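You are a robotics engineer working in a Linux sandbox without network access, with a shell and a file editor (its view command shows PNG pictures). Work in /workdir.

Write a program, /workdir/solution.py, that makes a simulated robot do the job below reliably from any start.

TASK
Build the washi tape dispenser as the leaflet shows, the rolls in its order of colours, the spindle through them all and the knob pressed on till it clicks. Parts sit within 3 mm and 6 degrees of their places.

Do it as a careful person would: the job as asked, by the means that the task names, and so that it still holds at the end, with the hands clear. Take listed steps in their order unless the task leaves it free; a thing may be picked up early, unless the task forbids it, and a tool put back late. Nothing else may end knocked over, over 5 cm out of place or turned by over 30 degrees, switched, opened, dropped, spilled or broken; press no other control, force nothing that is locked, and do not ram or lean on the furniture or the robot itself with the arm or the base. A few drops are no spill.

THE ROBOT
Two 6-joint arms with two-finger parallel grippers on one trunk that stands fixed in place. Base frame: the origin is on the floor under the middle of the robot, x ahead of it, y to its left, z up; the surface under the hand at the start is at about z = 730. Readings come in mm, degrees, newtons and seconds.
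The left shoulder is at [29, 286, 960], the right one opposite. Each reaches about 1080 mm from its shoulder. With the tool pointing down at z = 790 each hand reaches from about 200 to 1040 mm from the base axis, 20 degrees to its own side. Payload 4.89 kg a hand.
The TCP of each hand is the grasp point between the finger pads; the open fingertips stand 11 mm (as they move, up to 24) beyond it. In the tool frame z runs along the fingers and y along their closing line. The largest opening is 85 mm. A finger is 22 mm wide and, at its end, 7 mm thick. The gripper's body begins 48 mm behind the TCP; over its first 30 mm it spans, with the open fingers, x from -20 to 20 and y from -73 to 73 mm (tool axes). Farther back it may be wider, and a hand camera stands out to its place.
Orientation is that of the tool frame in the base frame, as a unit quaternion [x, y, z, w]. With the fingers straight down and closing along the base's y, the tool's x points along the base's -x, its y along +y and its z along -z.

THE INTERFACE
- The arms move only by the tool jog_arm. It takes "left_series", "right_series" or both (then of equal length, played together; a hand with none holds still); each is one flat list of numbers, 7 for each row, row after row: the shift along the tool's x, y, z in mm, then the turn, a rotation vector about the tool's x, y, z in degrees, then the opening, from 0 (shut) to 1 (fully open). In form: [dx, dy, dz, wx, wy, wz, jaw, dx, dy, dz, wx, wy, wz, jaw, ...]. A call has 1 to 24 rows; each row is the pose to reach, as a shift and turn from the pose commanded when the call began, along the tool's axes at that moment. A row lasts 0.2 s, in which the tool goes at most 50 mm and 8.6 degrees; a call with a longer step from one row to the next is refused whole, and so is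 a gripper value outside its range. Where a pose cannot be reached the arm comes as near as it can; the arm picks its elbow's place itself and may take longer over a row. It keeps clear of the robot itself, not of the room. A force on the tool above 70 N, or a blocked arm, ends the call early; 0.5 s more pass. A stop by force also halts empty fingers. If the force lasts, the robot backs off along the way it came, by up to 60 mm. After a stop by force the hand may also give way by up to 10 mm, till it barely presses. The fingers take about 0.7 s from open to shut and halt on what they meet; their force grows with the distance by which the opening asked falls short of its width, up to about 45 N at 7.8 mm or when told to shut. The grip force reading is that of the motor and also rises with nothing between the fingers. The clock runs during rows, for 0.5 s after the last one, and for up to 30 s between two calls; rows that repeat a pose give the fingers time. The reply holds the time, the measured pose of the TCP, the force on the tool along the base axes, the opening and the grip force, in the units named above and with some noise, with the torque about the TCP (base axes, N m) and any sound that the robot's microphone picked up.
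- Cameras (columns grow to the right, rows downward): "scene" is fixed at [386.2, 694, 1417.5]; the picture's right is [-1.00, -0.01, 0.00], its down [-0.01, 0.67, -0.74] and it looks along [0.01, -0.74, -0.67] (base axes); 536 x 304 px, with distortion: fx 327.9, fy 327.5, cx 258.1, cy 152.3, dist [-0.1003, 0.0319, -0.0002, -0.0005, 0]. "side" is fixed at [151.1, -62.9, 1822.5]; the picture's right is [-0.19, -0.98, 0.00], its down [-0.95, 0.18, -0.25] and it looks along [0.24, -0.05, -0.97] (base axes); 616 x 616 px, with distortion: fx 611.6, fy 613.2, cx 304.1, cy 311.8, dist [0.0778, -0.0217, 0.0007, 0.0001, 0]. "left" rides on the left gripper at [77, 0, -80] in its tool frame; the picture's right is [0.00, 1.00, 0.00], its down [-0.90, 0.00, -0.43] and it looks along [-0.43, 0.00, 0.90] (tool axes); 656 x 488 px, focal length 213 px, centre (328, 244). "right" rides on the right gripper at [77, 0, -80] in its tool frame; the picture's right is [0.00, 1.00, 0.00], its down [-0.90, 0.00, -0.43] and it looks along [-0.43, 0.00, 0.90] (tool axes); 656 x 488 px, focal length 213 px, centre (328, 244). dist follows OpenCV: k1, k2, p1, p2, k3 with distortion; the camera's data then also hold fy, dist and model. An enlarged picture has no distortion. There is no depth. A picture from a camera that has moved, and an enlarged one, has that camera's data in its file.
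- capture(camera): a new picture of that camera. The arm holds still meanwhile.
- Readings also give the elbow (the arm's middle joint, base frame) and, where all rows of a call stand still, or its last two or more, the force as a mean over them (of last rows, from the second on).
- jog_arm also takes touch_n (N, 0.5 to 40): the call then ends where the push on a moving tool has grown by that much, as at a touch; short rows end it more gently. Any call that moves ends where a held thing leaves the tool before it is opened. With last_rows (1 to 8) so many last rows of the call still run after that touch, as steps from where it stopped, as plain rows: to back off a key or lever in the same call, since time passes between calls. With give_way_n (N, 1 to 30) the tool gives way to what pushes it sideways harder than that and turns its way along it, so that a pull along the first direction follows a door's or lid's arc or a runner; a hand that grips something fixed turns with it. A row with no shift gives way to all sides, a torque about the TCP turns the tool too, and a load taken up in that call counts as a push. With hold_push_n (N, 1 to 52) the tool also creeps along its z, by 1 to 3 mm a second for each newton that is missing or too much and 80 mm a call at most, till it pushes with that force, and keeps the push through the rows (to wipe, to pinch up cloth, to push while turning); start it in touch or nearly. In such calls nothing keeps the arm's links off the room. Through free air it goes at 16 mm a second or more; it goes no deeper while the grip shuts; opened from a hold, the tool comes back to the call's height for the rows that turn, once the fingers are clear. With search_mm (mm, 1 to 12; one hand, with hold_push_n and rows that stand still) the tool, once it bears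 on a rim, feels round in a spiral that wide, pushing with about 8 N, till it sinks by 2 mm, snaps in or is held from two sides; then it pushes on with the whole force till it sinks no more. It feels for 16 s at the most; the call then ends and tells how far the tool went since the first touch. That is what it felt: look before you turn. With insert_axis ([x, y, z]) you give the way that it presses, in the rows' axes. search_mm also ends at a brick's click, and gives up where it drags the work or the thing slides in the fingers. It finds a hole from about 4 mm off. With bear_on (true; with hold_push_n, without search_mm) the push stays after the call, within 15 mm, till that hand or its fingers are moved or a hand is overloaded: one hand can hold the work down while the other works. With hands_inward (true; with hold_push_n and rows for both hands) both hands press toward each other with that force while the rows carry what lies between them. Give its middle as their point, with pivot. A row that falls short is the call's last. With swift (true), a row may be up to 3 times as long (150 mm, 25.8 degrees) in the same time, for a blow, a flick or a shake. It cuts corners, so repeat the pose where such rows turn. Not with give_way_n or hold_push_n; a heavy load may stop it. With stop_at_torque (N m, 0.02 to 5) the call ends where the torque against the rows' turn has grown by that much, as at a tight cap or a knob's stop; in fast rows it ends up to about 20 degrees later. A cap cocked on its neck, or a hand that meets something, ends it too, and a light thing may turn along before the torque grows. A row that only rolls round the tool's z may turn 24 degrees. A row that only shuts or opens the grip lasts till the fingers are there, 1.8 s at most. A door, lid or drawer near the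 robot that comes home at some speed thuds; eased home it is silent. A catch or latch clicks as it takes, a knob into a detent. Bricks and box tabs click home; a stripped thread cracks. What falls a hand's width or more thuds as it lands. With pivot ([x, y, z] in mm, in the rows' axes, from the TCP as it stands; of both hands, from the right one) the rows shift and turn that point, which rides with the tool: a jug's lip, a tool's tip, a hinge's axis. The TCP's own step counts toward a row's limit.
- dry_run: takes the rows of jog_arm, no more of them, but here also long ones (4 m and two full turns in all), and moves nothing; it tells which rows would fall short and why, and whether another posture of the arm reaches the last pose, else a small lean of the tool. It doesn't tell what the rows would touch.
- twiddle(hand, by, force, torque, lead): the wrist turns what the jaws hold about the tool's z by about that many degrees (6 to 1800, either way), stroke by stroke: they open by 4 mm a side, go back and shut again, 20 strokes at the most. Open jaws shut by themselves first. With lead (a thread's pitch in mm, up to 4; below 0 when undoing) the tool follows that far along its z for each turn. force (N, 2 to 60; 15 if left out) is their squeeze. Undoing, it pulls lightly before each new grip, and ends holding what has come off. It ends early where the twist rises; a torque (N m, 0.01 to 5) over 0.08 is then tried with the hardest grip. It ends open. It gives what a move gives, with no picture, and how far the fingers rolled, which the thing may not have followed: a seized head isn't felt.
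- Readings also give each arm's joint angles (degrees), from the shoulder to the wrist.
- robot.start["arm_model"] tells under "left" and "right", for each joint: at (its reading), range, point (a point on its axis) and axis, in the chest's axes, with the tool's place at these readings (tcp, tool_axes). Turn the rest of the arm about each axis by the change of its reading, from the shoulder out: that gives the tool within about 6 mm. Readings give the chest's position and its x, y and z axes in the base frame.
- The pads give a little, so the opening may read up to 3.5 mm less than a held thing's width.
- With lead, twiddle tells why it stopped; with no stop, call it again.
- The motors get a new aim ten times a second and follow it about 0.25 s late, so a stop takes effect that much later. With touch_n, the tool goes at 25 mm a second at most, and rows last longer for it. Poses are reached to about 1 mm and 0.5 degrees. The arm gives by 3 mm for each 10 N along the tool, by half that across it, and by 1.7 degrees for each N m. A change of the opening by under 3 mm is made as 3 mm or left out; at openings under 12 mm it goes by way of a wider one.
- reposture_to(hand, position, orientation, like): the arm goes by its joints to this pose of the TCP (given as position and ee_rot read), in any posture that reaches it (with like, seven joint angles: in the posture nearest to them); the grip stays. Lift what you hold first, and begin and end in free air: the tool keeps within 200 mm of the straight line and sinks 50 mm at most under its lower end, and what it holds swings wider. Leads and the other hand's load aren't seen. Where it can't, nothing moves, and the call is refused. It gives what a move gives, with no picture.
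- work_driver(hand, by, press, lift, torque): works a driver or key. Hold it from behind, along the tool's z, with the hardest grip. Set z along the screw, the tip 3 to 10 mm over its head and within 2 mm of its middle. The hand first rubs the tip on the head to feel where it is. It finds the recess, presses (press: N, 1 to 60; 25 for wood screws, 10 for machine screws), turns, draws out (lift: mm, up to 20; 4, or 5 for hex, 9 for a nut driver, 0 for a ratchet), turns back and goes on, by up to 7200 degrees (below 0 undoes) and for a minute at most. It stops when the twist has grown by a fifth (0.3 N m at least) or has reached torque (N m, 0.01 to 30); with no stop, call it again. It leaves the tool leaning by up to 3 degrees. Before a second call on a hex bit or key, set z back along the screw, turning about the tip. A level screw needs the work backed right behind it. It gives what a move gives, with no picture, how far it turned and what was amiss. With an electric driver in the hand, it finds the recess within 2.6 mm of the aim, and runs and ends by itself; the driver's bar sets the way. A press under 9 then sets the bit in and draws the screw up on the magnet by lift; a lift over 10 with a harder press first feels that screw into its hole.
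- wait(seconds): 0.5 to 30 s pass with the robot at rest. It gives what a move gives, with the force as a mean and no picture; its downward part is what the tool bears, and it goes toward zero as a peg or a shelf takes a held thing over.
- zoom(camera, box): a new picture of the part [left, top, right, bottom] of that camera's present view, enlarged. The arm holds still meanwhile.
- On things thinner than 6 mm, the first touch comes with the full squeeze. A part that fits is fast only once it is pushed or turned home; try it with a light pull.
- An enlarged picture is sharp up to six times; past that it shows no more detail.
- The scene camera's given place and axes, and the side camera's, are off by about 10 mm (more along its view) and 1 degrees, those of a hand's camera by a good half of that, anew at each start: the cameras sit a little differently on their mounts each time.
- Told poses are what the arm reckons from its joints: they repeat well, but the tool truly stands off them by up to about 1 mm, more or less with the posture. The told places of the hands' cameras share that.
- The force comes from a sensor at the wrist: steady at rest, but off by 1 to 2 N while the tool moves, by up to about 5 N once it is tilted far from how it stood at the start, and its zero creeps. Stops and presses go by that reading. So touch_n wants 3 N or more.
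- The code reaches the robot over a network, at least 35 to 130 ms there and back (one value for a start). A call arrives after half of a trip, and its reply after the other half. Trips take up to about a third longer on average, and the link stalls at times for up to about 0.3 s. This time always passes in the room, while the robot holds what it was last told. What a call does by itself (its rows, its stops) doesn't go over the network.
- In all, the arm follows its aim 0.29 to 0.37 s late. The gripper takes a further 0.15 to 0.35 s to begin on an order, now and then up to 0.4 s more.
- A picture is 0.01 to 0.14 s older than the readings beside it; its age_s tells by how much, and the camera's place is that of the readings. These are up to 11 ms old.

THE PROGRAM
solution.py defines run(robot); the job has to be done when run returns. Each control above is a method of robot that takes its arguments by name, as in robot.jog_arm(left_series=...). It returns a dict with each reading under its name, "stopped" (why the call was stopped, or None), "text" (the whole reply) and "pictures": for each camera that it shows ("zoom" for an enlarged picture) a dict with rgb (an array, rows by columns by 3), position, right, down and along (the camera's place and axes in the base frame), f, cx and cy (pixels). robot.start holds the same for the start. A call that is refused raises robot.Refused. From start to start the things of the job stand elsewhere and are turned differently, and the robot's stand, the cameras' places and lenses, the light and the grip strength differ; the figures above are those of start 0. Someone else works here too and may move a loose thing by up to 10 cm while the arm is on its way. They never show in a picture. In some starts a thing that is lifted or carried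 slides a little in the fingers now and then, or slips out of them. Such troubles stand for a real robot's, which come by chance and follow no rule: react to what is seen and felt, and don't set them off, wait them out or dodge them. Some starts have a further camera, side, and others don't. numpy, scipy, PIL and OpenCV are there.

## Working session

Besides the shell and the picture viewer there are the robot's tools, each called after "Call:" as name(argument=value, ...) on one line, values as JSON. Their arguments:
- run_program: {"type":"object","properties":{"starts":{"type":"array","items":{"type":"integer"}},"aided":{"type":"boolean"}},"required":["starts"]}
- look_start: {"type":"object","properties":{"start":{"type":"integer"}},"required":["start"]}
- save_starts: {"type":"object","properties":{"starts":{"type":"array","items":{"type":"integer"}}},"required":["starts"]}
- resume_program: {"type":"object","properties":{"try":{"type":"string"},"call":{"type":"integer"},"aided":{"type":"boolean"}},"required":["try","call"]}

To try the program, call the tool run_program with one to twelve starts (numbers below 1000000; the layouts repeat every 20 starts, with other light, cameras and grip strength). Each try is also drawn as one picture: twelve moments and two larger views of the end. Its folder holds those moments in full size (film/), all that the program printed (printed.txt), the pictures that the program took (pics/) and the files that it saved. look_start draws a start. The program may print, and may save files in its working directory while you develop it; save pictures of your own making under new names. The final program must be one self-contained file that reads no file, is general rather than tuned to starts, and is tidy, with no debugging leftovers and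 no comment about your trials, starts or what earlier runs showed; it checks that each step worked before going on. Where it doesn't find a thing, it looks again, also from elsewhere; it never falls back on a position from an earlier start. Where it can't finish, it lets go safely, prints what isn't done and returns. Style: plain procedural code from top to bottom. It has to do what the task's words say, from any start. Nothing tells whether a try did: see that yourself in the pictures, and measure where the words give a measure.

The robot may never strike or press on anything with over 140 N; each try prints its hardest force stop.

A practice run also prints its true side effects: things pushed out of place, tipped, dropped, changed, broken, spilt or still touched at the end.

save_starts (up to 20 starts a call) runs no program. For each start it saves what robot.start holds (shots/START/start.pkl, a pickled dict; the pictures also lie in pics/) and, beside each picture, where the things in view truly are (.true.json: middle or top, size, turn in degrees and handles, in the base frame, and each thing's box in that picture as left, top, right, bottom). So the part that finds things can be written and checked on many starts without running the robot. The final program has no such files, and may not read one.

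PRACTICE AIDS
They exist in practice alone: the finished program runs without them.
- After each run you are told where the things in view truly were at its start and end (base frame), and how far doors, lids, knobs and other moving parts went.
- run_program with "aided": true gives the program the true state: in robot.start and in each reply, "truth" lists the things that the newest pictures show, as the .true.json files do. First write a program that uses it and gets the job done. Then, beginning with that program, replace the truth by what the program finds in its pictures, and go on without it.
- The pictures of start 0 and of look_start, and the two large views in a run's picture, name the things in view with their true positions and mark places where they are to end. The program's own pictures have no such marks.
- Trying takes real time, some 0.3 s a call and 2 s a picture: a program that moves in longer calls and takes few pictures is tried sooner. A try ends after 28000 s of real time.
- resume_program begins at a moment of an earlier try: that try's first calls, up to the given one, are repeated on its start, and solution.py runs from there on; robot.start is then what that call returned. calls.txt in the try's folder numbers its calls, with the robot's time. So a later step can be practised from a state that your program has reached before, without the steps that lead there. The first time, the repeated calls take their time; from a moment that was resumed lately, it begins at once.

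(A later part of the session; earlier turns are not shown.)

```bash
cd /workdir; grep -A200 "KNOCKED" runs/031_start2/trace.txt | grep -vE "^  (pushed|   press| press)" | cut -c1-130 | sed -n 8,120p; echo ======; grep -A200 "KNOCKED" runs/031_start6/trace.txt | grep -vE "^  (base|   press| press)" | cut -c1-130 | sed -n 12,75p
```

```text
  confirm spindle 0.69 [517.7   6.7 779.7] tilt 92 [ 0.7 -2.3 -2.3] t666 v70 c422
  seated? spindle [[3.3, -19.0, 1.5]] 2.2
  confirm spindle 0.51 [516.9  23.4 779.4] tilt 90 [-0.1 -2.6 -2.6] t693 v71 c436
  seated? spindle [[2.4, -2.4, 1.1]] 0.3
  confirm left cheek 0.86 [516.8 106.2 781.4] tilt 3 [-0.2  0.2  3.4] t701 v72 c441
  seated? left cheek [[2.5, 0.4, 2.7]] 3.3
  confirm knob 0.95 [394.6 354.2 745.2] tilt 1 [-0.4  0.2 -0.8] t704 v73 c444
  hover knob 0.82 [394.4 353.4 745.2] tilt 1 [-0.6 -0.6 -0.8] t708 v74 c447
  took knob left 33.6 [ 0.4 -0.  -0.1 -0.1  0.3 -0. ] tilt 31
  held knob 0.85 [ 0.   1.6 -0. ] [-3.5  0.2 24.6] [-2.6 -0.  24. ]
  hole? [1.57 1.71 1.78]
  held knob 0.91 [ 0.   0.3 -0. ] [-4.4  0.4 23.9] [-3.5  0.2 24.6]
  base [-0.1 -0.5 -0.  -0.   0.   0.1] 0.45
  knob on 0 0 10.6 [ 0.1  9.2 -0.1] [-0.4  1.6 -0.5]
  held knob 0.90 [ 0.   0.2 -0. ] [-4.6  0.5 23.5] [-4.4  0.4 23.9]
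  base [-0.2 -0.6 -0.   0.  -0.   0.1] 0.56
  knob on 0 1.5 10.9 [ 0.3 10.4  0.5] [-0.8  1.6 -0.9]
  held knob 0.93 [ 0.   0.1 -0. ] [-4.   0.5 23.2] [-4.6  0.5 23.5]
  base [-0.1 -0.6  0.   0.   0.   0. ] 0.55
  knob on 0 -1.5 11.0 [-0.   9.9  0.1] [-0.8  2.3 -1. ]
  held knob 0.91 [ 0.   0.2 -0. ] [-3.7  0.6 22.9] [-4.   0.5 23.2]
  base [ 0.1 -0.6  0.   0.   0.  -0. ] 0.59
  knob on 1.5 0 11.2 [-0.1 11.1 -0.2] [-0.7  1.4 -0.5]
  held knob 0.89 [ 0. -0. -0.] [-3.6  0.6 22.8] [-3.7  0.6 22.9]
  base [-0.  -0.6 -0.   0.  -0.  -0.1] 0.60
  knob on -1.5 0 11.3 [-0.1 10.1 -0.2] [-0.5  1.3 -0.9]
  held knob 0.90 [ 0.   0.1 -0. ] [-3.7  0.8 22.9] [-3.6  0.6 22.8]
  base [-0.2 -0.7 -0.   0.   0.  -0.1] 0.56
  knob on 0 3 11.2 [ 0.6 10.8  0.3] [-1.2  1.3 -0.6]
  held knob 0.90 [-0.   0.1  0. ] [-3.8  0.7 22.4] [-3.7  0.8 22.9]
  base [ 0.  -0.7  0.   0.   0.  -0.1] 0.48
  knob on 0 -3 15.6 [ 0.4 15.2  1.7] [-1.5  0.5  3.7]
771 s: the knob does not go onto the peg
  held knob 0.92 [-0.   3.5  0. ] [-3.7  0.7 23. ] [-3.8  0.7 22.4]
  hole? [1.06 1.1  1.16]
  held knob 0.90 [-0.   0.6  0. ] [-3.4  0.6 23. ] [-3.7  0.7 23. ]
  base [ 0.2 -0.8  0.   0.   0.  -0.2] 0.56
  knob on 0 0 11.2 [ 0.4  9.7 -0.3] [-0.8  1.1 -0.7]
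  held knob 0.90 [-0.  -0.2  0. ] [-3.3  0.7 23. ] [-3.4  0.6 23. ]
  base [ 0.2 -1.  -0.   0.   0.  -0.2] 0.51
  knob on 0 1.5 10.8 [-0.1 10.2 -0.6] [-0.8  1.1 -0.9]
  held knob 0.90 [-0.   0.2  0. ] [-3.3  0.6 22.7] [-3.3  0.7 23. ]
  base [ 0.2 -1.  -0.   0.  -0.  -0.2] 0.51
  knob on 0 -1.5 13.4 [-0.1 13.1  0.4] [-0.9  0.4  0. ]
  held knob 0.89 [-0.  -0.1  0. ] [-3.3  0.7 22.6] [-3.3  0.6 22.7]
  base [ 0.1 -0.9 -0.  -0.  -0.  -0.2] 0.53
  knob on 1.5 0 11.1 [ 0.1 10.5  0.1] [-0.8  1.2 -0.7]
  held knob 0.89 [-0.   0.2  0. ] [-3.   0.8 22.7] [-3.3  0.7 22.6]
  base [ 0.1 -0.9  0.   0.  -0.  -0.2] 0.57
  knob on -1.5 0 11.3 [-0.2  9.6  0.4] [-0.7  1.4 -0.8]
  held knob 0.90 [-0.  -0.1  0. ] [-3.4  0.8 22.6] [-3.   0.8 22.7]
  base [ 0.2 -0.9 -0.   0.   0.  -0.2] 0.48
  knob on 0 3 11.1 [-0.1 10.8  0.2] [-0.6  1.  -0.5]
  held knob 0.90 [-0.   0.2  0. ] [-3.2  0.8 22.5] [-3.4  0.8 22.6]
  base [ 0.3 -1.   0.   0.  -0.  -0.2] 0.53
  knob on 0 -3 11.3 [ 0.6 11.3  0.8] [-0.6  1.9 -0.7]
820 s: the knob does not go onto the peg
  confirm left cheek 0.78 [516.2 106.7 781.4] tilt 3 [-0.8  0.7  4.4] t839 v91 c544
  seated? left cheek [[1.1, 1.1, 2.4]] 3.1
  confirm knob 0.96 [415.5 170.4 745.8] tilt 0 [-0.5 -0.6 -0.2] t842 v92 c547
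  seated? knob [[-100.4, 48.0, 0.0]] 90.0
  hover knob 0.89 [415.5 170.4 745.2] tilt 0 [-0.5 -0.6 -0.8] t846 v93 c550
  seated? knob [[-100.4, 47.9, 0.0]] 90.0
  took knob left 33.6 [ 0.1  0.3 -0.5  0.3 -0.2  0.1] tilt 30
  held knob 0.85 [ 0.   0.6 -0. ] [-3.4  0.1 23.7] [-2.9  0.  23.3]
  hole? [1.49 1.6  1.67]
  held knob 0.91 [-0.  -1.4  0. ] [-6.9  0.4 25.5] [-3.4  0.1 23.7]
  base [ 0.1 -1.  -0.  -0.  -0.  -0.2] 0.56
  knob on 0 0 9.5 [0.1 8.5 0.2] [-0.7  1.7 -0.7]
  held knob 0.95 [ 0.  -0.1 -0. ] [-6.5  0.5 25.5] [-6.9  0.4 25.5]
  base [ 0.3 -1.   0.   0.   0.  -0.2] 0.44
  knob on 0 1.5 9.2 [-0.4  9.1 -0.4] [-0.9  1.2 -0.8]
  held knob 0.94 [ 0.  0. -0.] [-6.7  0.5 25.1] [-6.5  0.5 25.5]
  base [ 0.2 -1.  -0.   0.  -0.  -0.2] 0.52
  knob on 0 -1.5 9.5 [-0.1  9.   0.1] [-0.9  1.1 -0.4]
  held knob 0.97 [ 0. -0. -0.] [-6.4  0.5 25.1] [-6.7  0.5 25.1]
  base [ 0.3 -1.   0.   0.   0.  -0.3] 0.42
  knob on 1.5 0 1.9 [ 0.1  0.4 -0.1] [-0.6  1.6 -1.2]
   >> call 588 ['heard: snap']
  confirm knob 0.92 [518.  118.  779.7] tilt 92 [-0.   0.  -2.3] t916 v99 c597
  seated? knob [[2.7, 1.4, 1.2]] 1.6
  confirm rail 0.87 [668.4 367.3 746.1] tilt 2 [-0.6 -0.7 -1.9] t919 v100 c600
  hover rail 0.79 [668.4 367.3 746.1] tilt 2 [-0.6 -0.7 -1.9] t922 v101 c603
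  took rail left 10.0 [ 0.6 -0.4 -0.5  0.1 -0.1  0.1] tilt 2
  bar width 10.0
  held rail 0.74 [0.  0.8 0.1] [-0.2  0.1 20.9] [ 0.6  0.  21. ]
  base [ 1.  -0.3  0.  -0.   0.  -0.3] 0.47
  lower rail 0 [0.4 0.3 9.1] [ 1.4 -0.1  1.3]
  held rail 0.71 [0.  0.6 0.1] [-0.1  0.2 20.8] [-0.2  0.1 20.9]
  base [ 1.  -0.5 -0.1  0.   0.  -0.3] 0.44
  lower rail 1.0 [ 0.6 -0.3  8.9] [1.2 0.4 1.5]
  held rail 0.73 [0.  0.3 0.1] [-0.3  0.5 20.9] [-0.1  0.2 20.8]
  base [ 1.  -0.5 -0.  -0.   0.  -0.4] 0.44
  lower rail -1.0 [ 0.1 -0.1  8.8] [0.9 0.3 0.6]
  held rail 0.72 [-0.  -0.  -0.2] [-0.4  0.1 20.8] [-0.3  0.5 20.9]
  base [ 1.2 -0.2 -0.  -0.   0.  -0.4] 0.49
  lower rail 2.0 [0.9 0.1 8.5] [0.9 0.4 0.8]
  held rail 0.72 [0.  0.2 0.1] [-0.7  0.3 20.9] [-0.4  0.1 20.8]
  base [ 0.9 -0.1 -0.  -0.   0.  -0.3] 0.46
  lower rail -2.0 [0.9 0.2 8. ] [1.3 0.2 0.7]
  held rail 0.72 [ 0.   0.1 -0. ] [-0.2  0.3 20.7] [-0.7  0.3 20.9]
  base [ 0.8 -0.3 -0.1  0.   0.  -0.3] 0.51
  lower rail 3.0 [ 0.2 -0.3  9.2] [ 1.  -0.3  1.4]
  held rail 0.70 [-0.   0.3 -0. ] [-0.4  0.2 20.4] [-0.2  0.3 20.7]
  base [ 1.1 -0.3 -0.1  0.   0.  -0.3] 0.44
  lower rail -3.0 [ 0.4 -0.1  8.9] [ 0.9 -0.2  0.8]
997 s: the rail does not go into its place
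  bar width 10.0
  held rail 0.68 [-0.   0.2 -0.2] [-0.3  0.1 20.3] [-0.4  0.2 20.4]
  base [ 1.  -0.5  0.1 -0.  -0.  -0.3] 0.50
  lower rail 0 [ 0.2 -0.1  8.8] [ 1.3 -0.4  0.9]
  held rail 0.72 [ 0.  -0.6  0.2] [-0.1  0.3 20. ] [-0.3  0.1 20.3]
  base [ 0.9 -0.4  0.1 -0.  -0.  -0.3] 0.49
======
  took left cheek left 55.9 [-0.2 -0.4  0.1  0.2  0.  -0.1] tilt 24
  held left cheek 0.84 [-0.1 -0.1  0. ] [-36.3   0.1  17.3] [-36.2   0.   17.1]
  meet [0.1 0.8 0.4] [-0.2 -0.   0.1]
  held left cheek 0.88 [-0.  -0.1  0.2] [-0.   0.5 29.4] [-0.1  0.1 29.4]
  lower left cheek 0 [ 0.1 -0.1  9.2] [ 0.1 -0.3  0.5]
   >> call 473 ['the right tool went since the first touch: [-0.9, -0.2, 0.2]']
  searched left cheek [-0.7  0.3  9.2] [-2.7 -1.8  7.6]
  held left cheek 0.84 [-0.1 -0.3  0.1] [-0.4  0.3 28.9] [-0.   0.5 29.4]
  lower left cheek 0.6 [0.7 0.1 9.4] [-0.2  0.6  1.9]
   >> call 480 ['the right tool went since the first touch: [-1.3, 2.8, -0.5]']
  searched left cheek [-0.5  3.   8.4] [-0.9 -0.3  6.9]
  held left cheek 0.85 [ 0.   0.4 -0. ] [ 0.2  0.6 28.8] [-0.4  0.3 28.9]
  lower left cheek -0.6 [-0.1 -0.6 10.6] [0.3 0.5 0.3]
   >> call 487 ['the right tool went since the first touch: [-0.8, 2.4, -2.1]']
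  searched left cheek [-0.9  2.   8.4] [-0.8 -0.3  9.2]
  held left cheek 0.83 [-0.1  0.9  0. ] [ 0.8  0.6 28.9] [ 0.2  0.6 28.8]
  lower left cheek 1.2 [-0.4 -0.   9.4] [-0.2 -0.1  0.1]
   >> call 494 ['the right tool went since the first touch: [-0.7, -0.5, 1.0]']
  searched left cheek [-1.4 -0.4 10.4] [1.5 2.6 7.7]
  held left cheek 0.84 [-0.  -0.2  0. ] [ 0.1  0.3 29. ] [ 0.8  0.6 28.9]
  lower left cheek -1.2 [-0.  -0.3 10. ] [-0.1  0.1  0.3]
   >> call 501 ['the right tool went since the first touch: [-2.1, 0.4, 1.0]']
  searched left cheek [-2.  -0.1 11. ] [3.2 3.4 9. ]
  held left cheek 0.86 [-0.   0.4  0.1] [ 0.4  0.5 29.1] [ 0.1  0.3 29. ]
  lower left cheek 1.7999999999999998 [-0.5 -0.4  9.7] [-0.1 -0.5  0. ]
   >> call 508 ['the right tool went since the first touch: [0.8, 1.0, 1.2]']
  searched left cheek [ 0.7  0.5 10.2] [ 1.  -0.2  7.5]
  held left cheek 0.85 [ 0.   0.3 -0.1] [ 0.4  0.4 28.8] [ 0.4  0.5 29.1]
  lower left cheek -1.7999999999999998 [-0.2  0.2 10.2] [-0.8  0.6  1.2]
   >> call 515 ['the right tool went since the first touch: [1.1, 1.6, 0.2]']
  searched left cheek [ 1.2  1.9 10.3] [3.3 0.1 8.6]
891 s: the left cheek does not go into its place
  held left cheek 0.81 [-0.1 -0.1  0.1] [ 0.4  0.5 29. ] [ 0.4  0.4 28.8]
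  lower left cheek 0 [-0.2  0.2  9.6] [-0.2  0.9  2. ]
   >> call 524 ['the right tool went since the first touch: [1.3, -1.2, 0.7]']
  searched left cheek [ 1.1 -1.1 10.3] [2.  3.1 7.6]
  held left cheek 0.83 [-0.   0.1  0. ] [ 0.3  0.4 28.4] [ 0.4  0.5 29. ]
  lower left cheek 0.6 [ 0.5 -0.1 10.2] [-0.1  0.2  1.7]
   >> call 531 ['the right tool went since the first touch: [0.9, 0.5, 0.7]']
  searched left cheek [ 1.6  0.1 10.5] [2.4 0.4 6.3]
  held left cheek 0.86 [-0.  -0.1  0.1] [ 0.4  0.7 28.5] [ 0.3  0.4 28.4]
  lower left cheek -0.6 [-0.6  0.7  9.8] [-0.3  0.5  1.2]
   >> call 538 ['the right tool went since the first touch: [1.3, 1.7, 0.7]']
  searched left cheek [ 0.6  2.1 10.4] [-1.   0.   8.4]
  held left cheek 0.86 [-0.1  0.3  0.1] [ 0.5  0.6 28.2] [ 0.4  0.7 28.5]
  lower left cheek 1.2 [ 0.   0.1 10.4] [0.  0.4 0.3]
   >> call 545 ['the right tool went since the first touch: [-0.8, 1.5, 1.0]']
  searched left cheek [-0.6  1.9 11.6] [3.1 0.1 8.2]
  held left cheek 0.85 [-0.1  0.1 -0.1] [ 0.4  0.8 28.1] [ 0.5  0.6 28.2]
  lower left cheek -1.2 [ 0.2  0.8 10.7] [ 0.1 -0.2 -0.3]
   >> call 552 ['the right tool went since the first touch: [0.5, 1.5, 0.4]']
  searched left cheek [ 0.8  2.2 11.1] [ 3.  -0.3  7.4]
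  held left cheek 0.87 [-0.  -0.1  0. ] [ 0.3  0.7 28. ] [ 0.4  0.8 28.1]
  lower left cheek 1.7999999999999998 [-0.6  0.1 10.5] [0.7 0.2 0.1]
   >> call 559 ['the right tool went since the first touch: [-0.1, -2.4, -10.2]', 'stopped in row 2 (right hand): it sank and bear
  searched left cheek [-0.7 -2.4  0.2] [0.  0.7 1.3]
  confirm left cheek 0.78 [714.7 105.6 778.8] tilt 1 [ 0.7 -0.4  4.8] t1048 v91 c566
  seated? left cheek [[0.0, -1.4, 0.0]] 0.9
  confirm spindle 0.82 [715.1   5.4 778.8] tilt 90 [ 1.1 -0.6  0.8] t1054 v92 c571
  seated? spindle [[0.4, -21.7, 0.0]] 0.1
  pushed 0.0 [ 0.9  0.1 -0.9] [0.2 0.9 0.1] [714.6, -83.3, 799.4] [714.2, 128.2, 818.9]
  confirm spindle 0.92 [714.6  25.9 778.8] tilt 90 [ 0.6 -1.1 -0.2] t1078 v93 c584
  seated? spindle [[-0.1, -1.1, 0.0]] 0.1
  confirm left cheek 0.86 [714.6 106.3 778.7] tilt 1 [0.6 0.3 4.7] t1085 v94 c589
```

```bash
cd /workdir; cat dev/p3_camera.py dev/p5_board.py; FINAL=1 python3 dev/build.py; awk '{print length}' solution.py | sort -n | tail -5; awk 'length>120' solution.py | wc -l; grep -n "print(" solution.py
```

```text
# ---------------------------------------------------------------- pictures

FRAME = np.array([656, 488])
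MAT_COLOUR = np.array([82.0, 127.0, 113.0])
COLOURS = {  # red, green and blue in full light; then windows: hue, its half width, least and most saturation, least value
    'mat': [(0, 0, 0), (161, 11, 0.12, 0.48, 0.15)],
    'white': [(0, 0, 0), (0, 190, -1, 0.14, 0.3)],
    'wood': [(0.80, 0.70, 0.53), (37, 13, 0.16, 0.52, 0.15)],
    'brown': [(0, 0, 0), (17, 12, 0.17, 0.6, 0.12)],
    'gold': [(0.95, 0.82, 0.40), (48, 13, 0.3, 1.1, 0.15), (70, 26, 0.1, 0.6, 0.85)],
    'red': [(0.90, 0.51, 0.49), (2, 13, 0.28, 0.8, 0.2)],
    'pink': [(0.92, 0.69, 0.67), (3, 18, 0.12, 0.42, 0.3)],
    'orange': [(0.90, 0.57, 0.33), (25, 10, 0.44, 1.1, 0.25)],
    'yellow': [(0.92, 0.79, 0.33), (48, 10, 0.46, 1.1, 0.25)],
    'green': [(0.60, 0.80, 0.56), (104, 28, 0.18, 0.8, 0.2)],
    'teal': [(0, 0, 0), (180, 11, 0.42, 1.1, 0.15)],
    'blue': [(0.41, 0.57, 0.80), (215, 18, 0.27, 1.1, 0.2)],
    'purple': [(0.71, 0.63, 0.87), (262, 26, 0.15, 0.8, 0.2)]}
LENS_CENTRE = np.array([77.0, 0.0, -80.0])
lens = {}         # hand -> its camera's pose in the tool frame, focal length and picture centre
shade = {}        # hand -> the colour of the mat in its camera


def camera_pose(picture):
    u, _, vt = np.linalg.svd(np.array([picture['right'], picture['down'], picture['along']]).T)
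    pose = shift(*picture['position'])
    pose[:3, :3] = u @ vt
    return pose


def project(view, points):
    local = (points - view['pose'][:3, 3]) @ view['pose'][:3, :3]
    return local[..., :2] / np.maximum(local[..., 2:], 1) * view['f'] + view['centre']


def balanced(view):
    """Adds the picture's colours as they would be in plain light, judged by the green of the mat.

    Once a camera's tint is known, only the brightness is judged anew.
    """
    image = cv2.GaussianBlur(view['rgb'].astype(np.float32), (0, 0), 0.7)
    pixels = image[::4, ::4].reshape(-1, 3) + 1
    tints = np.log(pixels[:, [0, 2]] / pixels[:, [1]])
    known = view['hand'] in shade
    colour = shade.get(view['hand'], MAT_COLOUR)
    for radius in [0.07] if known else [0.25, 0.15, 0.1, 0.07]:
        green = (length(tints - np.log(colour[[0, 2]] / colour[1])) < radius) & (pixels[:, 1] > 50)
        if green.mean() > 0.005:
            colour = colour * np.median(pixels[green, 1]) / colour[1] if known else np.median(pixels[green], 0)
    view['shade'], view['image'] = colour, image * (MAT_COLOUR / colour / 255).astype(np.float32)
    burnt = image > np.maximum(0.94 * np.percentile(pixels, 99.8, axis=0), 205)
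    view['burnt'] = burnt & ~burnt.all(2, keepdims=True)
    view['glare'] = cv2.morphologyEx(np.float32(burnt[..., :2].all(2)), cv2.MORPH_TOPHAT, np.ones((int(view['f'] / 5),) * 2))
    view['likeness'] = {}
    return view


def likeness(view, colour):
    """A picture that is 1 where a pixel has the colour and falls to 0 where it has not; overexposure is allowed for."""
    if colour not in view['likeness']:
        lit, *windows = COLOURS[colour]
        restored = np.maximum(view['image'], view['burnt'] * np.float32(lit))
        hue, saturation, value = cv2.split(cv2.cvtColor(restored, cv2.COLOR_RGB2HSV))
        margins = [np.minimum.reduce([(width - np.abs((hue - middle + 180) % 360 - 180)) / 6, (saturation - low) / 0.06,
                                      (high - saturation) / 0.08, (value - dark) / 0.1])
                   for middle, width, low, high, dark in windows]
        view['likeness'][colour] = np.clip(np.max(margins, 0) + 0.5, 0, 1)
    return view['likeness'][colour]


def sample(image, pixels):
    grid = pixels.reshape(len(pixels), -1, 2).astype(np.float32)
    return cv2.remap(image, grid, None, cv2.INTER_LINEAR).reshape(pixels.shape[:-1] + image.shape[2:])


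def photo(hand, points=None):
    """A picture of a hand's camera, enlarged on the given points."""
    if points is None:
        picture = robot.capture(camera=hand)['pictures'][hand]
        lens[hand] = dict(pose=inverse(tool(hand)) @ camera_pose(picture), f=picture['f'],
                          centre=np.array([picture['cx'], picture['cy']]))
    else:
        pixels = project(dict(lens[hand], pose=tool(hand) @ lens[hand]['pose'] @ mount[hand]), points)
        low, high = pixels.min(0).clip(0, FRAME), pixels.max(0).clip(0, FRAME)
        size = FRAME * np.clip(((high - low) / FRAME).max(), 0.18, 1)
        corner = ((low + high - size) / 2).clip(0, FRAME - size)
        picture = robot.zoom(camera=hand, box=[int(v) for v in np.r_[corner, corner + size].round()])['pictures']['zoom']
    told = camera_pose(picture)
    view = dict(rgb=picture['rgb'], told=told, pose=told @ mount[hand], f=picture['f'], hand=hand, tool=tool(hand),
                centre=np.array([picture['cx'], picture['cy']]) - 0.5, width=reading[hand + '_width'])
    return balanced(view)


def around(point, radius, height=0.0):
    return point + np.array(list(itertools.product((-radius, radius), (-radius, radius), (-height, height))))


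def view_from_above(hand, point, height, yaws=(0, 45, -45, 90, -90)):
    """Brings a hand's camera as nearly over a point as the arm and the leaflet allow. Tells whether it could."""
    outward = point - [60, 420 * SIDE[hand], point[2]]
    options = []
    for yaw, aside in itertools.product(yaws, np.arange(-5, 6) * 0.1 * height):
        eye = point + UP * height + aside * outward / length(outward)
        pose = shift(*eye) @ down(yaw) @ shift(0.15 * height) @ shift(*-LENS_CENTRE)
        x, _, z = carry(inverse(pose), point) - LENS_CENTRE
        if -0.5 < x / z < 0.2 and clearance(swept_points(hand, [pose]))[0] > 12:
            options.append((abs(aside) + 2 * effort(hand, pose), pose))
    return any(travel(hand, pose) for _, pose in sorted(options, key=lambda option: option[0])[:8])


# ---------------------------------------------------------------- the board and the cameras


def on_plane(view, pixels, height):
    """Where the lines of sight through pixels meet a level plane."""
    rays = np.c_[(pixels - view['centre']) / view['f'], np.ones(len(pixels))] @ view['pose'][:3, :3].T
    return view['pose'][:3, 3] + rays * (height - view['pose'][2, 3]) / rays[:, 2:]


def from_above(view, image, xs, ys, height):
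    """The picture redrawn on a level plane, with x down the rows and y along them, and where it is valid."""
    points = np.dstack([*np.meshgrid(xs, ys, indexing='ij'), np.full((len(xs), len(ys)), height)])
    pixels = project(view, points).astype(np.float32)
    valid = ((pixels > 0) & (pixels < np.array(image.shape[1::-1]) - 1)).all(-1)
    return sample(image, pixels), valid & (carry(inverse(view['pose']), points)[..., 2] > 1)


def stencil(outlines, yaw, cell, size):
    """Outlines drawn filled around the middle of a square, as from_above would show them."""
    mask = np.zeros((size, size), np.uint8)
    for outline in outlines:
        points = np.array(outline) @ turn('z', yaw)[:2, :2].T
        cv2.fillConvexPoly(mask, np.round((points[:, ::-1] / cell + size // 2) * 16).astype(np.int32), 1, shift=4)
    return mask.astype(np.float32)


def find_board(views):
    """The pose of the board, roughly, from the outline of its mat and the wooden base on it."""
    cell = 5.0
    xs, ys = np.arange(0, 1300, cell), np.arange(-900, 900, cell)
    mat, table, wood = (np.max([np.multiply(*from_above(view, likeness(view, colour), xs, ys, height)) for view in views], 0)
                        for colour, height in (('mat', MAT_Z), ('white', MAT_Z), ('wood', MAT_Z + 17)))
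    (x0, y0), (x1, y1) = MAT_CENTRE - MAT_HALF, MAT_CENTRE + MAT_HALF
    best = 0, None
    for yaw in range(-24, 25, 3):
        inside, wider, base = (stencil([outline], yaw, cell, 211) for outline in (
            box(x0, x1, y0, y1), box(x0 - 30, x1 + 30, y0 - 30, y1 + 30), box(-52, 52, -100, 100)))
        score = sum(cv2.filter2D(image, -1, mask, borderType=cv2.BORDER_CONSTANT) for image, mask in (
            (mat - table * (1 - mat), 2 * inside - wider), (wood - mat, 4 * base))) / inside.sum()
        row, column = np.unravel_index(score.argmax(), score.shape)
        if score.max() > best[0]:
            best = score.max(), shift(xs[row], ys[column], MAT_Z) @ turn('z', yaw)
    return best[1] if best[0] > 0.55 else None


def grid_marks(view, board):
    """Points on the mat's printed lines with the lines' normals, and the pixels where the picture shows them."""
    nodes = np.array(list(itertools.product(range(-110, 151, 20), range(-230, 231, 20), [0])), float)
    points = np.vstack([nodes + [0, 10, 0], nodes + [10, 0, 0]])
    normals = np.repeat([[1.0, 0, 0], [0, 1.0, 0]], len(nodes), 0)
    offsets = np.arange(-7, 7.01, 0.2)
    lines = points[:, None] + offsets[:, None] * normals[:, None]
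    strips = [project(view, carry(board, lines + k * np.cross(normals, UP)[:, None])) for k in (-4, -2, 0, 2, 4)]
    level = sum(sample(view['image'], strip).mean(-1) for strip in strips) / 5
    ridge = (gaussian_filter1d(level, 2, axis=1) - gaussian_filter1d(level, 7, axis=1))[:, 10:-10]
    green = np.mean([sample(likeness(view, 'mat'), strip).mean(1) for strip in strips], 0) > 0.85
    near = length(carry(board, points) - view['pose'][:3, 3]) < 1.6 * view['f']
    good = green & near & (ridge.max(1) > 0.008)
    seen = points + offsets[10:-10][ridge.argmax(1), None] * normals
    return points[good], normals[good], project(view, carry(board, seen[good]))


def solve_mount(views, boards):
    """How a hand's camera truly sits, and where the board is, from the mat's grid in several pictures."""
    marks = [grid_marks(view, board) for view, board in zip(views, boards)]

    def posed(values):
        return shift(*values[:2]) @ where['board'] @ turn('z', values[2]), twist(values[3:])

    def misfit(values):
        board, correction = posed(values)
        errors = [((carry(inverse(board), on_plane(dict(view, pose=view['told'] @ correction), pixels, MAT_Z)) - points)
                   * normals).sum(1) for view, (points, normals, pixels) in zip(views, marks)]
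        return np.hstack(errors + [0.02 * values[3:6], 0.3 * values[6:]])

    values = least_squares(misfit, np.zeros(9), loss='soft_l1', f_scale=1.0).x
    values = least_squares(misfit, values, loss='cauchy', f_scale=0.4).x
    errors = np.abs(misfit(values))
    return *posed(values), len(errors) > 150 and np.median(errors) < 0.5


def board_in(view):
    """The board's pose as one picture shows it through a camera that is not yet corrected."""
    poses = [fit([view], SHAPES['board'], where['board'] @ shift(x, y), [20, 20, 8, 0.4, 0.4, 4], [20, 12, 6, 3, 1.5, 1.2, 1])
             for x, y in ((0, 0), (8, 8), (8, -8), (-8, 8), (-8, -8))]
    return max(poses, key=lambda pose: agreement(view, SHAPES['board'], pose))


def calibrate(hand):
    """Finds how a hand's camera sits, and with it the board's exact place."""
    make_room(hand)
    views, boards = [], []
    for height in (200, 240):
        for y, yaw in ((120 * SIDE[hand], 0), (0, 90 * SIDE[hand]), (-120 * SIDE[hand], 0), (0, -90 * SIDE[hand])):
            if view_from_above(hand, on_board(-10, y), height, [yaw]):
                views.append(photo(hand))
                boards.append(board_in(views[-1]))
        if len(views) > 2:
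            board, correction, fitted = solve_mount(views, boards)
            print('cal', hand, len(views), fitted, untwist(board).round(1), untwist(correction).round(1))  # DBG
            if fitted:
                where['board'], mount[hand] = board, correction
                shade[hand] = np.median([view['shade'] for view in views], 0)
                return
    raise Trouble('the %s camera does not show the mat clearly' % hand)


def get_bearings():
    """Finds the board from high up, then corrects both hand cameras on its mat."""
    for hand in SIDE:
        aim[hand], opening[hand], mount[hand] = tool(hand), 85, mount.get(hand, np.eye(4))
        move(hand, raised(aim[hand], max(0, 1090 - aim[hand][2, 3])))
    views = []
    for x, y in ((400, 250), (600, 200), (450, 380)):
        for hand in sorted(SIDE, key=lambda hand: SIDE[hand] * aim[hand][1, 3]):
            move(hand, shift(x, y * SIDE[hand], 1170) @ down(0, -15))
        views += [photo(hand) for hand in SIDE]
        board = find_board(views)
        if board is not None:
            where['board'] = where['base'] = board
            for hand in ('right', 'left'):
                calibrate(hand)
            where['base'] = where['board']
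            return True
    raise Trouble('the board is nowhere to be seen')


1724 lines
130
131
131
133
142
35
1677:        print('%.0f s: %s' % (reading['time'], trouble))
1723:    print('Not done: ' + ', '.join(left_to_do) if left_to_do else 'The dispenser is built.')
```

```bash
cd /workdir; awk 'length>120 {print FNR": "length": "$0}' solution.py; python3 - <<'E'
import ast,collections
src=open('/workdir/solution.py').read(); t=ast.parse(src)
loads=collections.Counter(n.id for n in ast.walk(t) if isinstance(n,ast.Name) and isinstance(n.ctx,ast.Load))
for n in t.body:
    names=[n.name] if isinstance(n,(ast.FunctionDef,ast.ClassDef)) else [x.id for x in ast.walk(n) if isinstance(x,ast.Name) and isinstance(x.ctx,ast.Store)] if isinstance(n,ast.Assign) else []
    for k in names:
        if not loads[k]: print('unused global',k)
for f in ast.walk(t):
    if isinstance(f,ast.FunctionDef):
        L={n.id for n in ast.walk(f) if isinstance(n,ast.Name) and isinstance(n.ctx,ast.Load)}
        S={n.id for n in ast.walk(f) if isinstance(n,ast.Name) and isinstance(n.ctx,ast.Store)}|{a.arg for a in f.args.args}
        if S-L-{'_'}: print(f.name,S-L-{'_'})
d=collections.Counter(n.name for n in t.body if isinstance(n,ast.FunctionDef)); print([k for k in d if d[k]>1])
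E
```

```text
158: 121:                     own_edges += [[(*point, low), along[i], outward[i], -UP], [(*point, high), along[i], outward[i], UP]]
185: 127:     return solid(3, prism(colour, 'z', -6, 6, mirrored([(8, -87.5), (8, -82.5), (5, -82.5), (5, 82.5), (8, 82.5), (8, 87.5)])))
207: 124:     prism('wood', 'z', 0, 9, (np.array([(51, 74), (59, 74), (59, 108), (25, 108), (25, 100), (51, 100)]) * [x, y])[::x * y])
215: 125: PALM = solid(14, prism('black', 'x', -20, 20, box(-73, 73, -78, -42)), prism('black', 'z', -300, -78, box(-45, 45, -45, 45)),
341: 123:         turned = min(step[3:], step[3:] * (1 - 360 / max(length(step[3:]), 1)), key=lambda vector: length(vector - turned))
424: 121:     return turn('z', heading(offset) + SIDE[hand] * np.degrees(np.arcsin(134 / radius))), np.sqrt(radius ** 2 - 134 ** 2)
449: 123:               2 * (400 - length(wrist_offset(OTHER[hand], pose))), 25 - wall_room(hand, pose), -10 * lane_room(hand, pose)]
540: 123: COLOURS = {  # red, green and blue in full light; then windows: hue, its half width, least and most saturation, least value
588: 125:     view['glare'] = cv2.morphologyEx(np.float32(burnt[..., :2].all(2)), cv2.MORPH_TOPHAT, np.ones((int(view['f'] / 5),) * 2))
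622: 121:         picture = robot.zoom(camera=hand, box=[int(v) for v in np.r_[corner, corner + size].round()])['pictures']['zoom']
760: 125:             weight = weights / (1 + ((offsets - slopes @ step) / tolerance) ** 2) ** 2 / (1.0 if by_colour else 0.5) ** 2 / 4
768: 122:     """The share of a shape's faces in sight that show the right colour. On the shiny bar a streak of glare counts too."""
819: 125:     mat, table, wood = (np.max([np.multiply(*from_above(view, likeness(view, colour), xs, ys, height)) for view in views], 0)
872: 126:     poses = [fit([view], SHAPES['board'], where['board'] @ shift(x, y), [20, 20, 8, 0.4, 0.4, 4], [20, 12, 6, 3, 1.5, 1.2, 1])
958: 127:         maps = {colour: np.multiply(*from_above(view, likeness(view, colour), xs, ys, MAT_Z + height + 4)) for colour in masks}
961: 123:             kernel, cv2.getRotationMatrix2D((size // 2, size // 2), yaw, 1), (size, size)), borderType=cv2.BORDER_CONSTANT)
969: 128:             pose = shift(*point + UP * (floor_height(point) + height)) @ turn('z', yaws[scores[:, row, column].argmax()]) @ rest
972: 122:     holders = [pose for pose in cheek_holders() if kind(name) == 'cheek' and (np.abs(pose[:2, 3] - centre) < reach).all()]
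986: 124:         found += [placed(turn('z', yaw) @ turn('x', 18) @ turn('z', -yaw) @ pose, pose[:3, 3]) for yaw in range(0, 360, 60)]
1018: 121:     The white table along the mat's edge looks much like a standing cheek, and the tins and reels farther out like rolls.
1023: 125:     wrong = any(name == other and length(pose[:3, 3] - place[:3, 3]) < shape_of(name)['radius'] for other, place in mistaken)
1086: 133:         pose, score = max((seek(view, name, on_board(20, y)[:2], (220, 230)) for y, view in views.items()), key=lambda item: item[1])
1147: 131:               'cheek': [np.eye(4), turn('z', 180)], 'rail': [turn(axis, angle) for axis, angle in zip('xxyz', (0, 180, 180, 180))]}
1156: 124: GRIPS = {  # the tool's pose in the part's frame, a cost, the part's width between the fingers, and the opening to come with
1157: 130:     'roll': [(down(0, lean) @ shift(z=-16.5), 20 + abs(lean) + 60 * (lean > 30), 43, 57) for lean in either_way(0, 15, 28) + [45]]
1162: 129:                                        for z, cost, width, wide in ((-36, 30, 56, 68), (19, 60, 55, 59.5)) for yaw in (90, -90)],
1163: 142:     'rail': [(bar_grip(along, lean), abs(along) + abs(lean), 10, 25) for along in either_way(0, 15, 30, 48, 68) for lean in either_way(0, 15)]
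1165: 122:             + [(turn('y', 90) @ bar_grip(along), 5 + abs(abs(along) - 22), 12, 25) for along in either_way(5, 22, 40, 68)]
1174: 121: SLIDES = [(0, z, angle) for z in (0, 5, 10, 15) for angle in either_way(0, 15, 35)] + [(6, 0, 0), (-6, 0, 0), (0, -5, 0)]
1180: 122:         return min((pose @ same for same in SYMMETRIES[kind(name)]), key=lambda p: length(untwist(inverse(like) @ p)[3:]))
1218: 131:     options = [(cost + handicap * (hand != usual_hand(name)), hand, *rest) for hand in hands for cost, *rest in grasps(name, hand)]
1301: 122:         gap(shape['prisms'], carry(inverse(pose) @ offer @ grip, hand_points(wide))).min() for shape, pose in solids) > 5]
1400: 123:     fits = [fit([view], shape, level, [1.5, 1.5, 1, 0.15, 0.15, 0.7], reaches, blockers) for reaches in (NARROW, WIDE[2:])]
1492: 123:     """Pushes the spindle toward home, and leaves the right hand's shut fingers against its head. Tells how short it is."""
1629: 122:         shares, begun = {name: painted(view, shape_of(name), seat(name), others(name)) for name in names}, reading['time']
unused global run
[]
```

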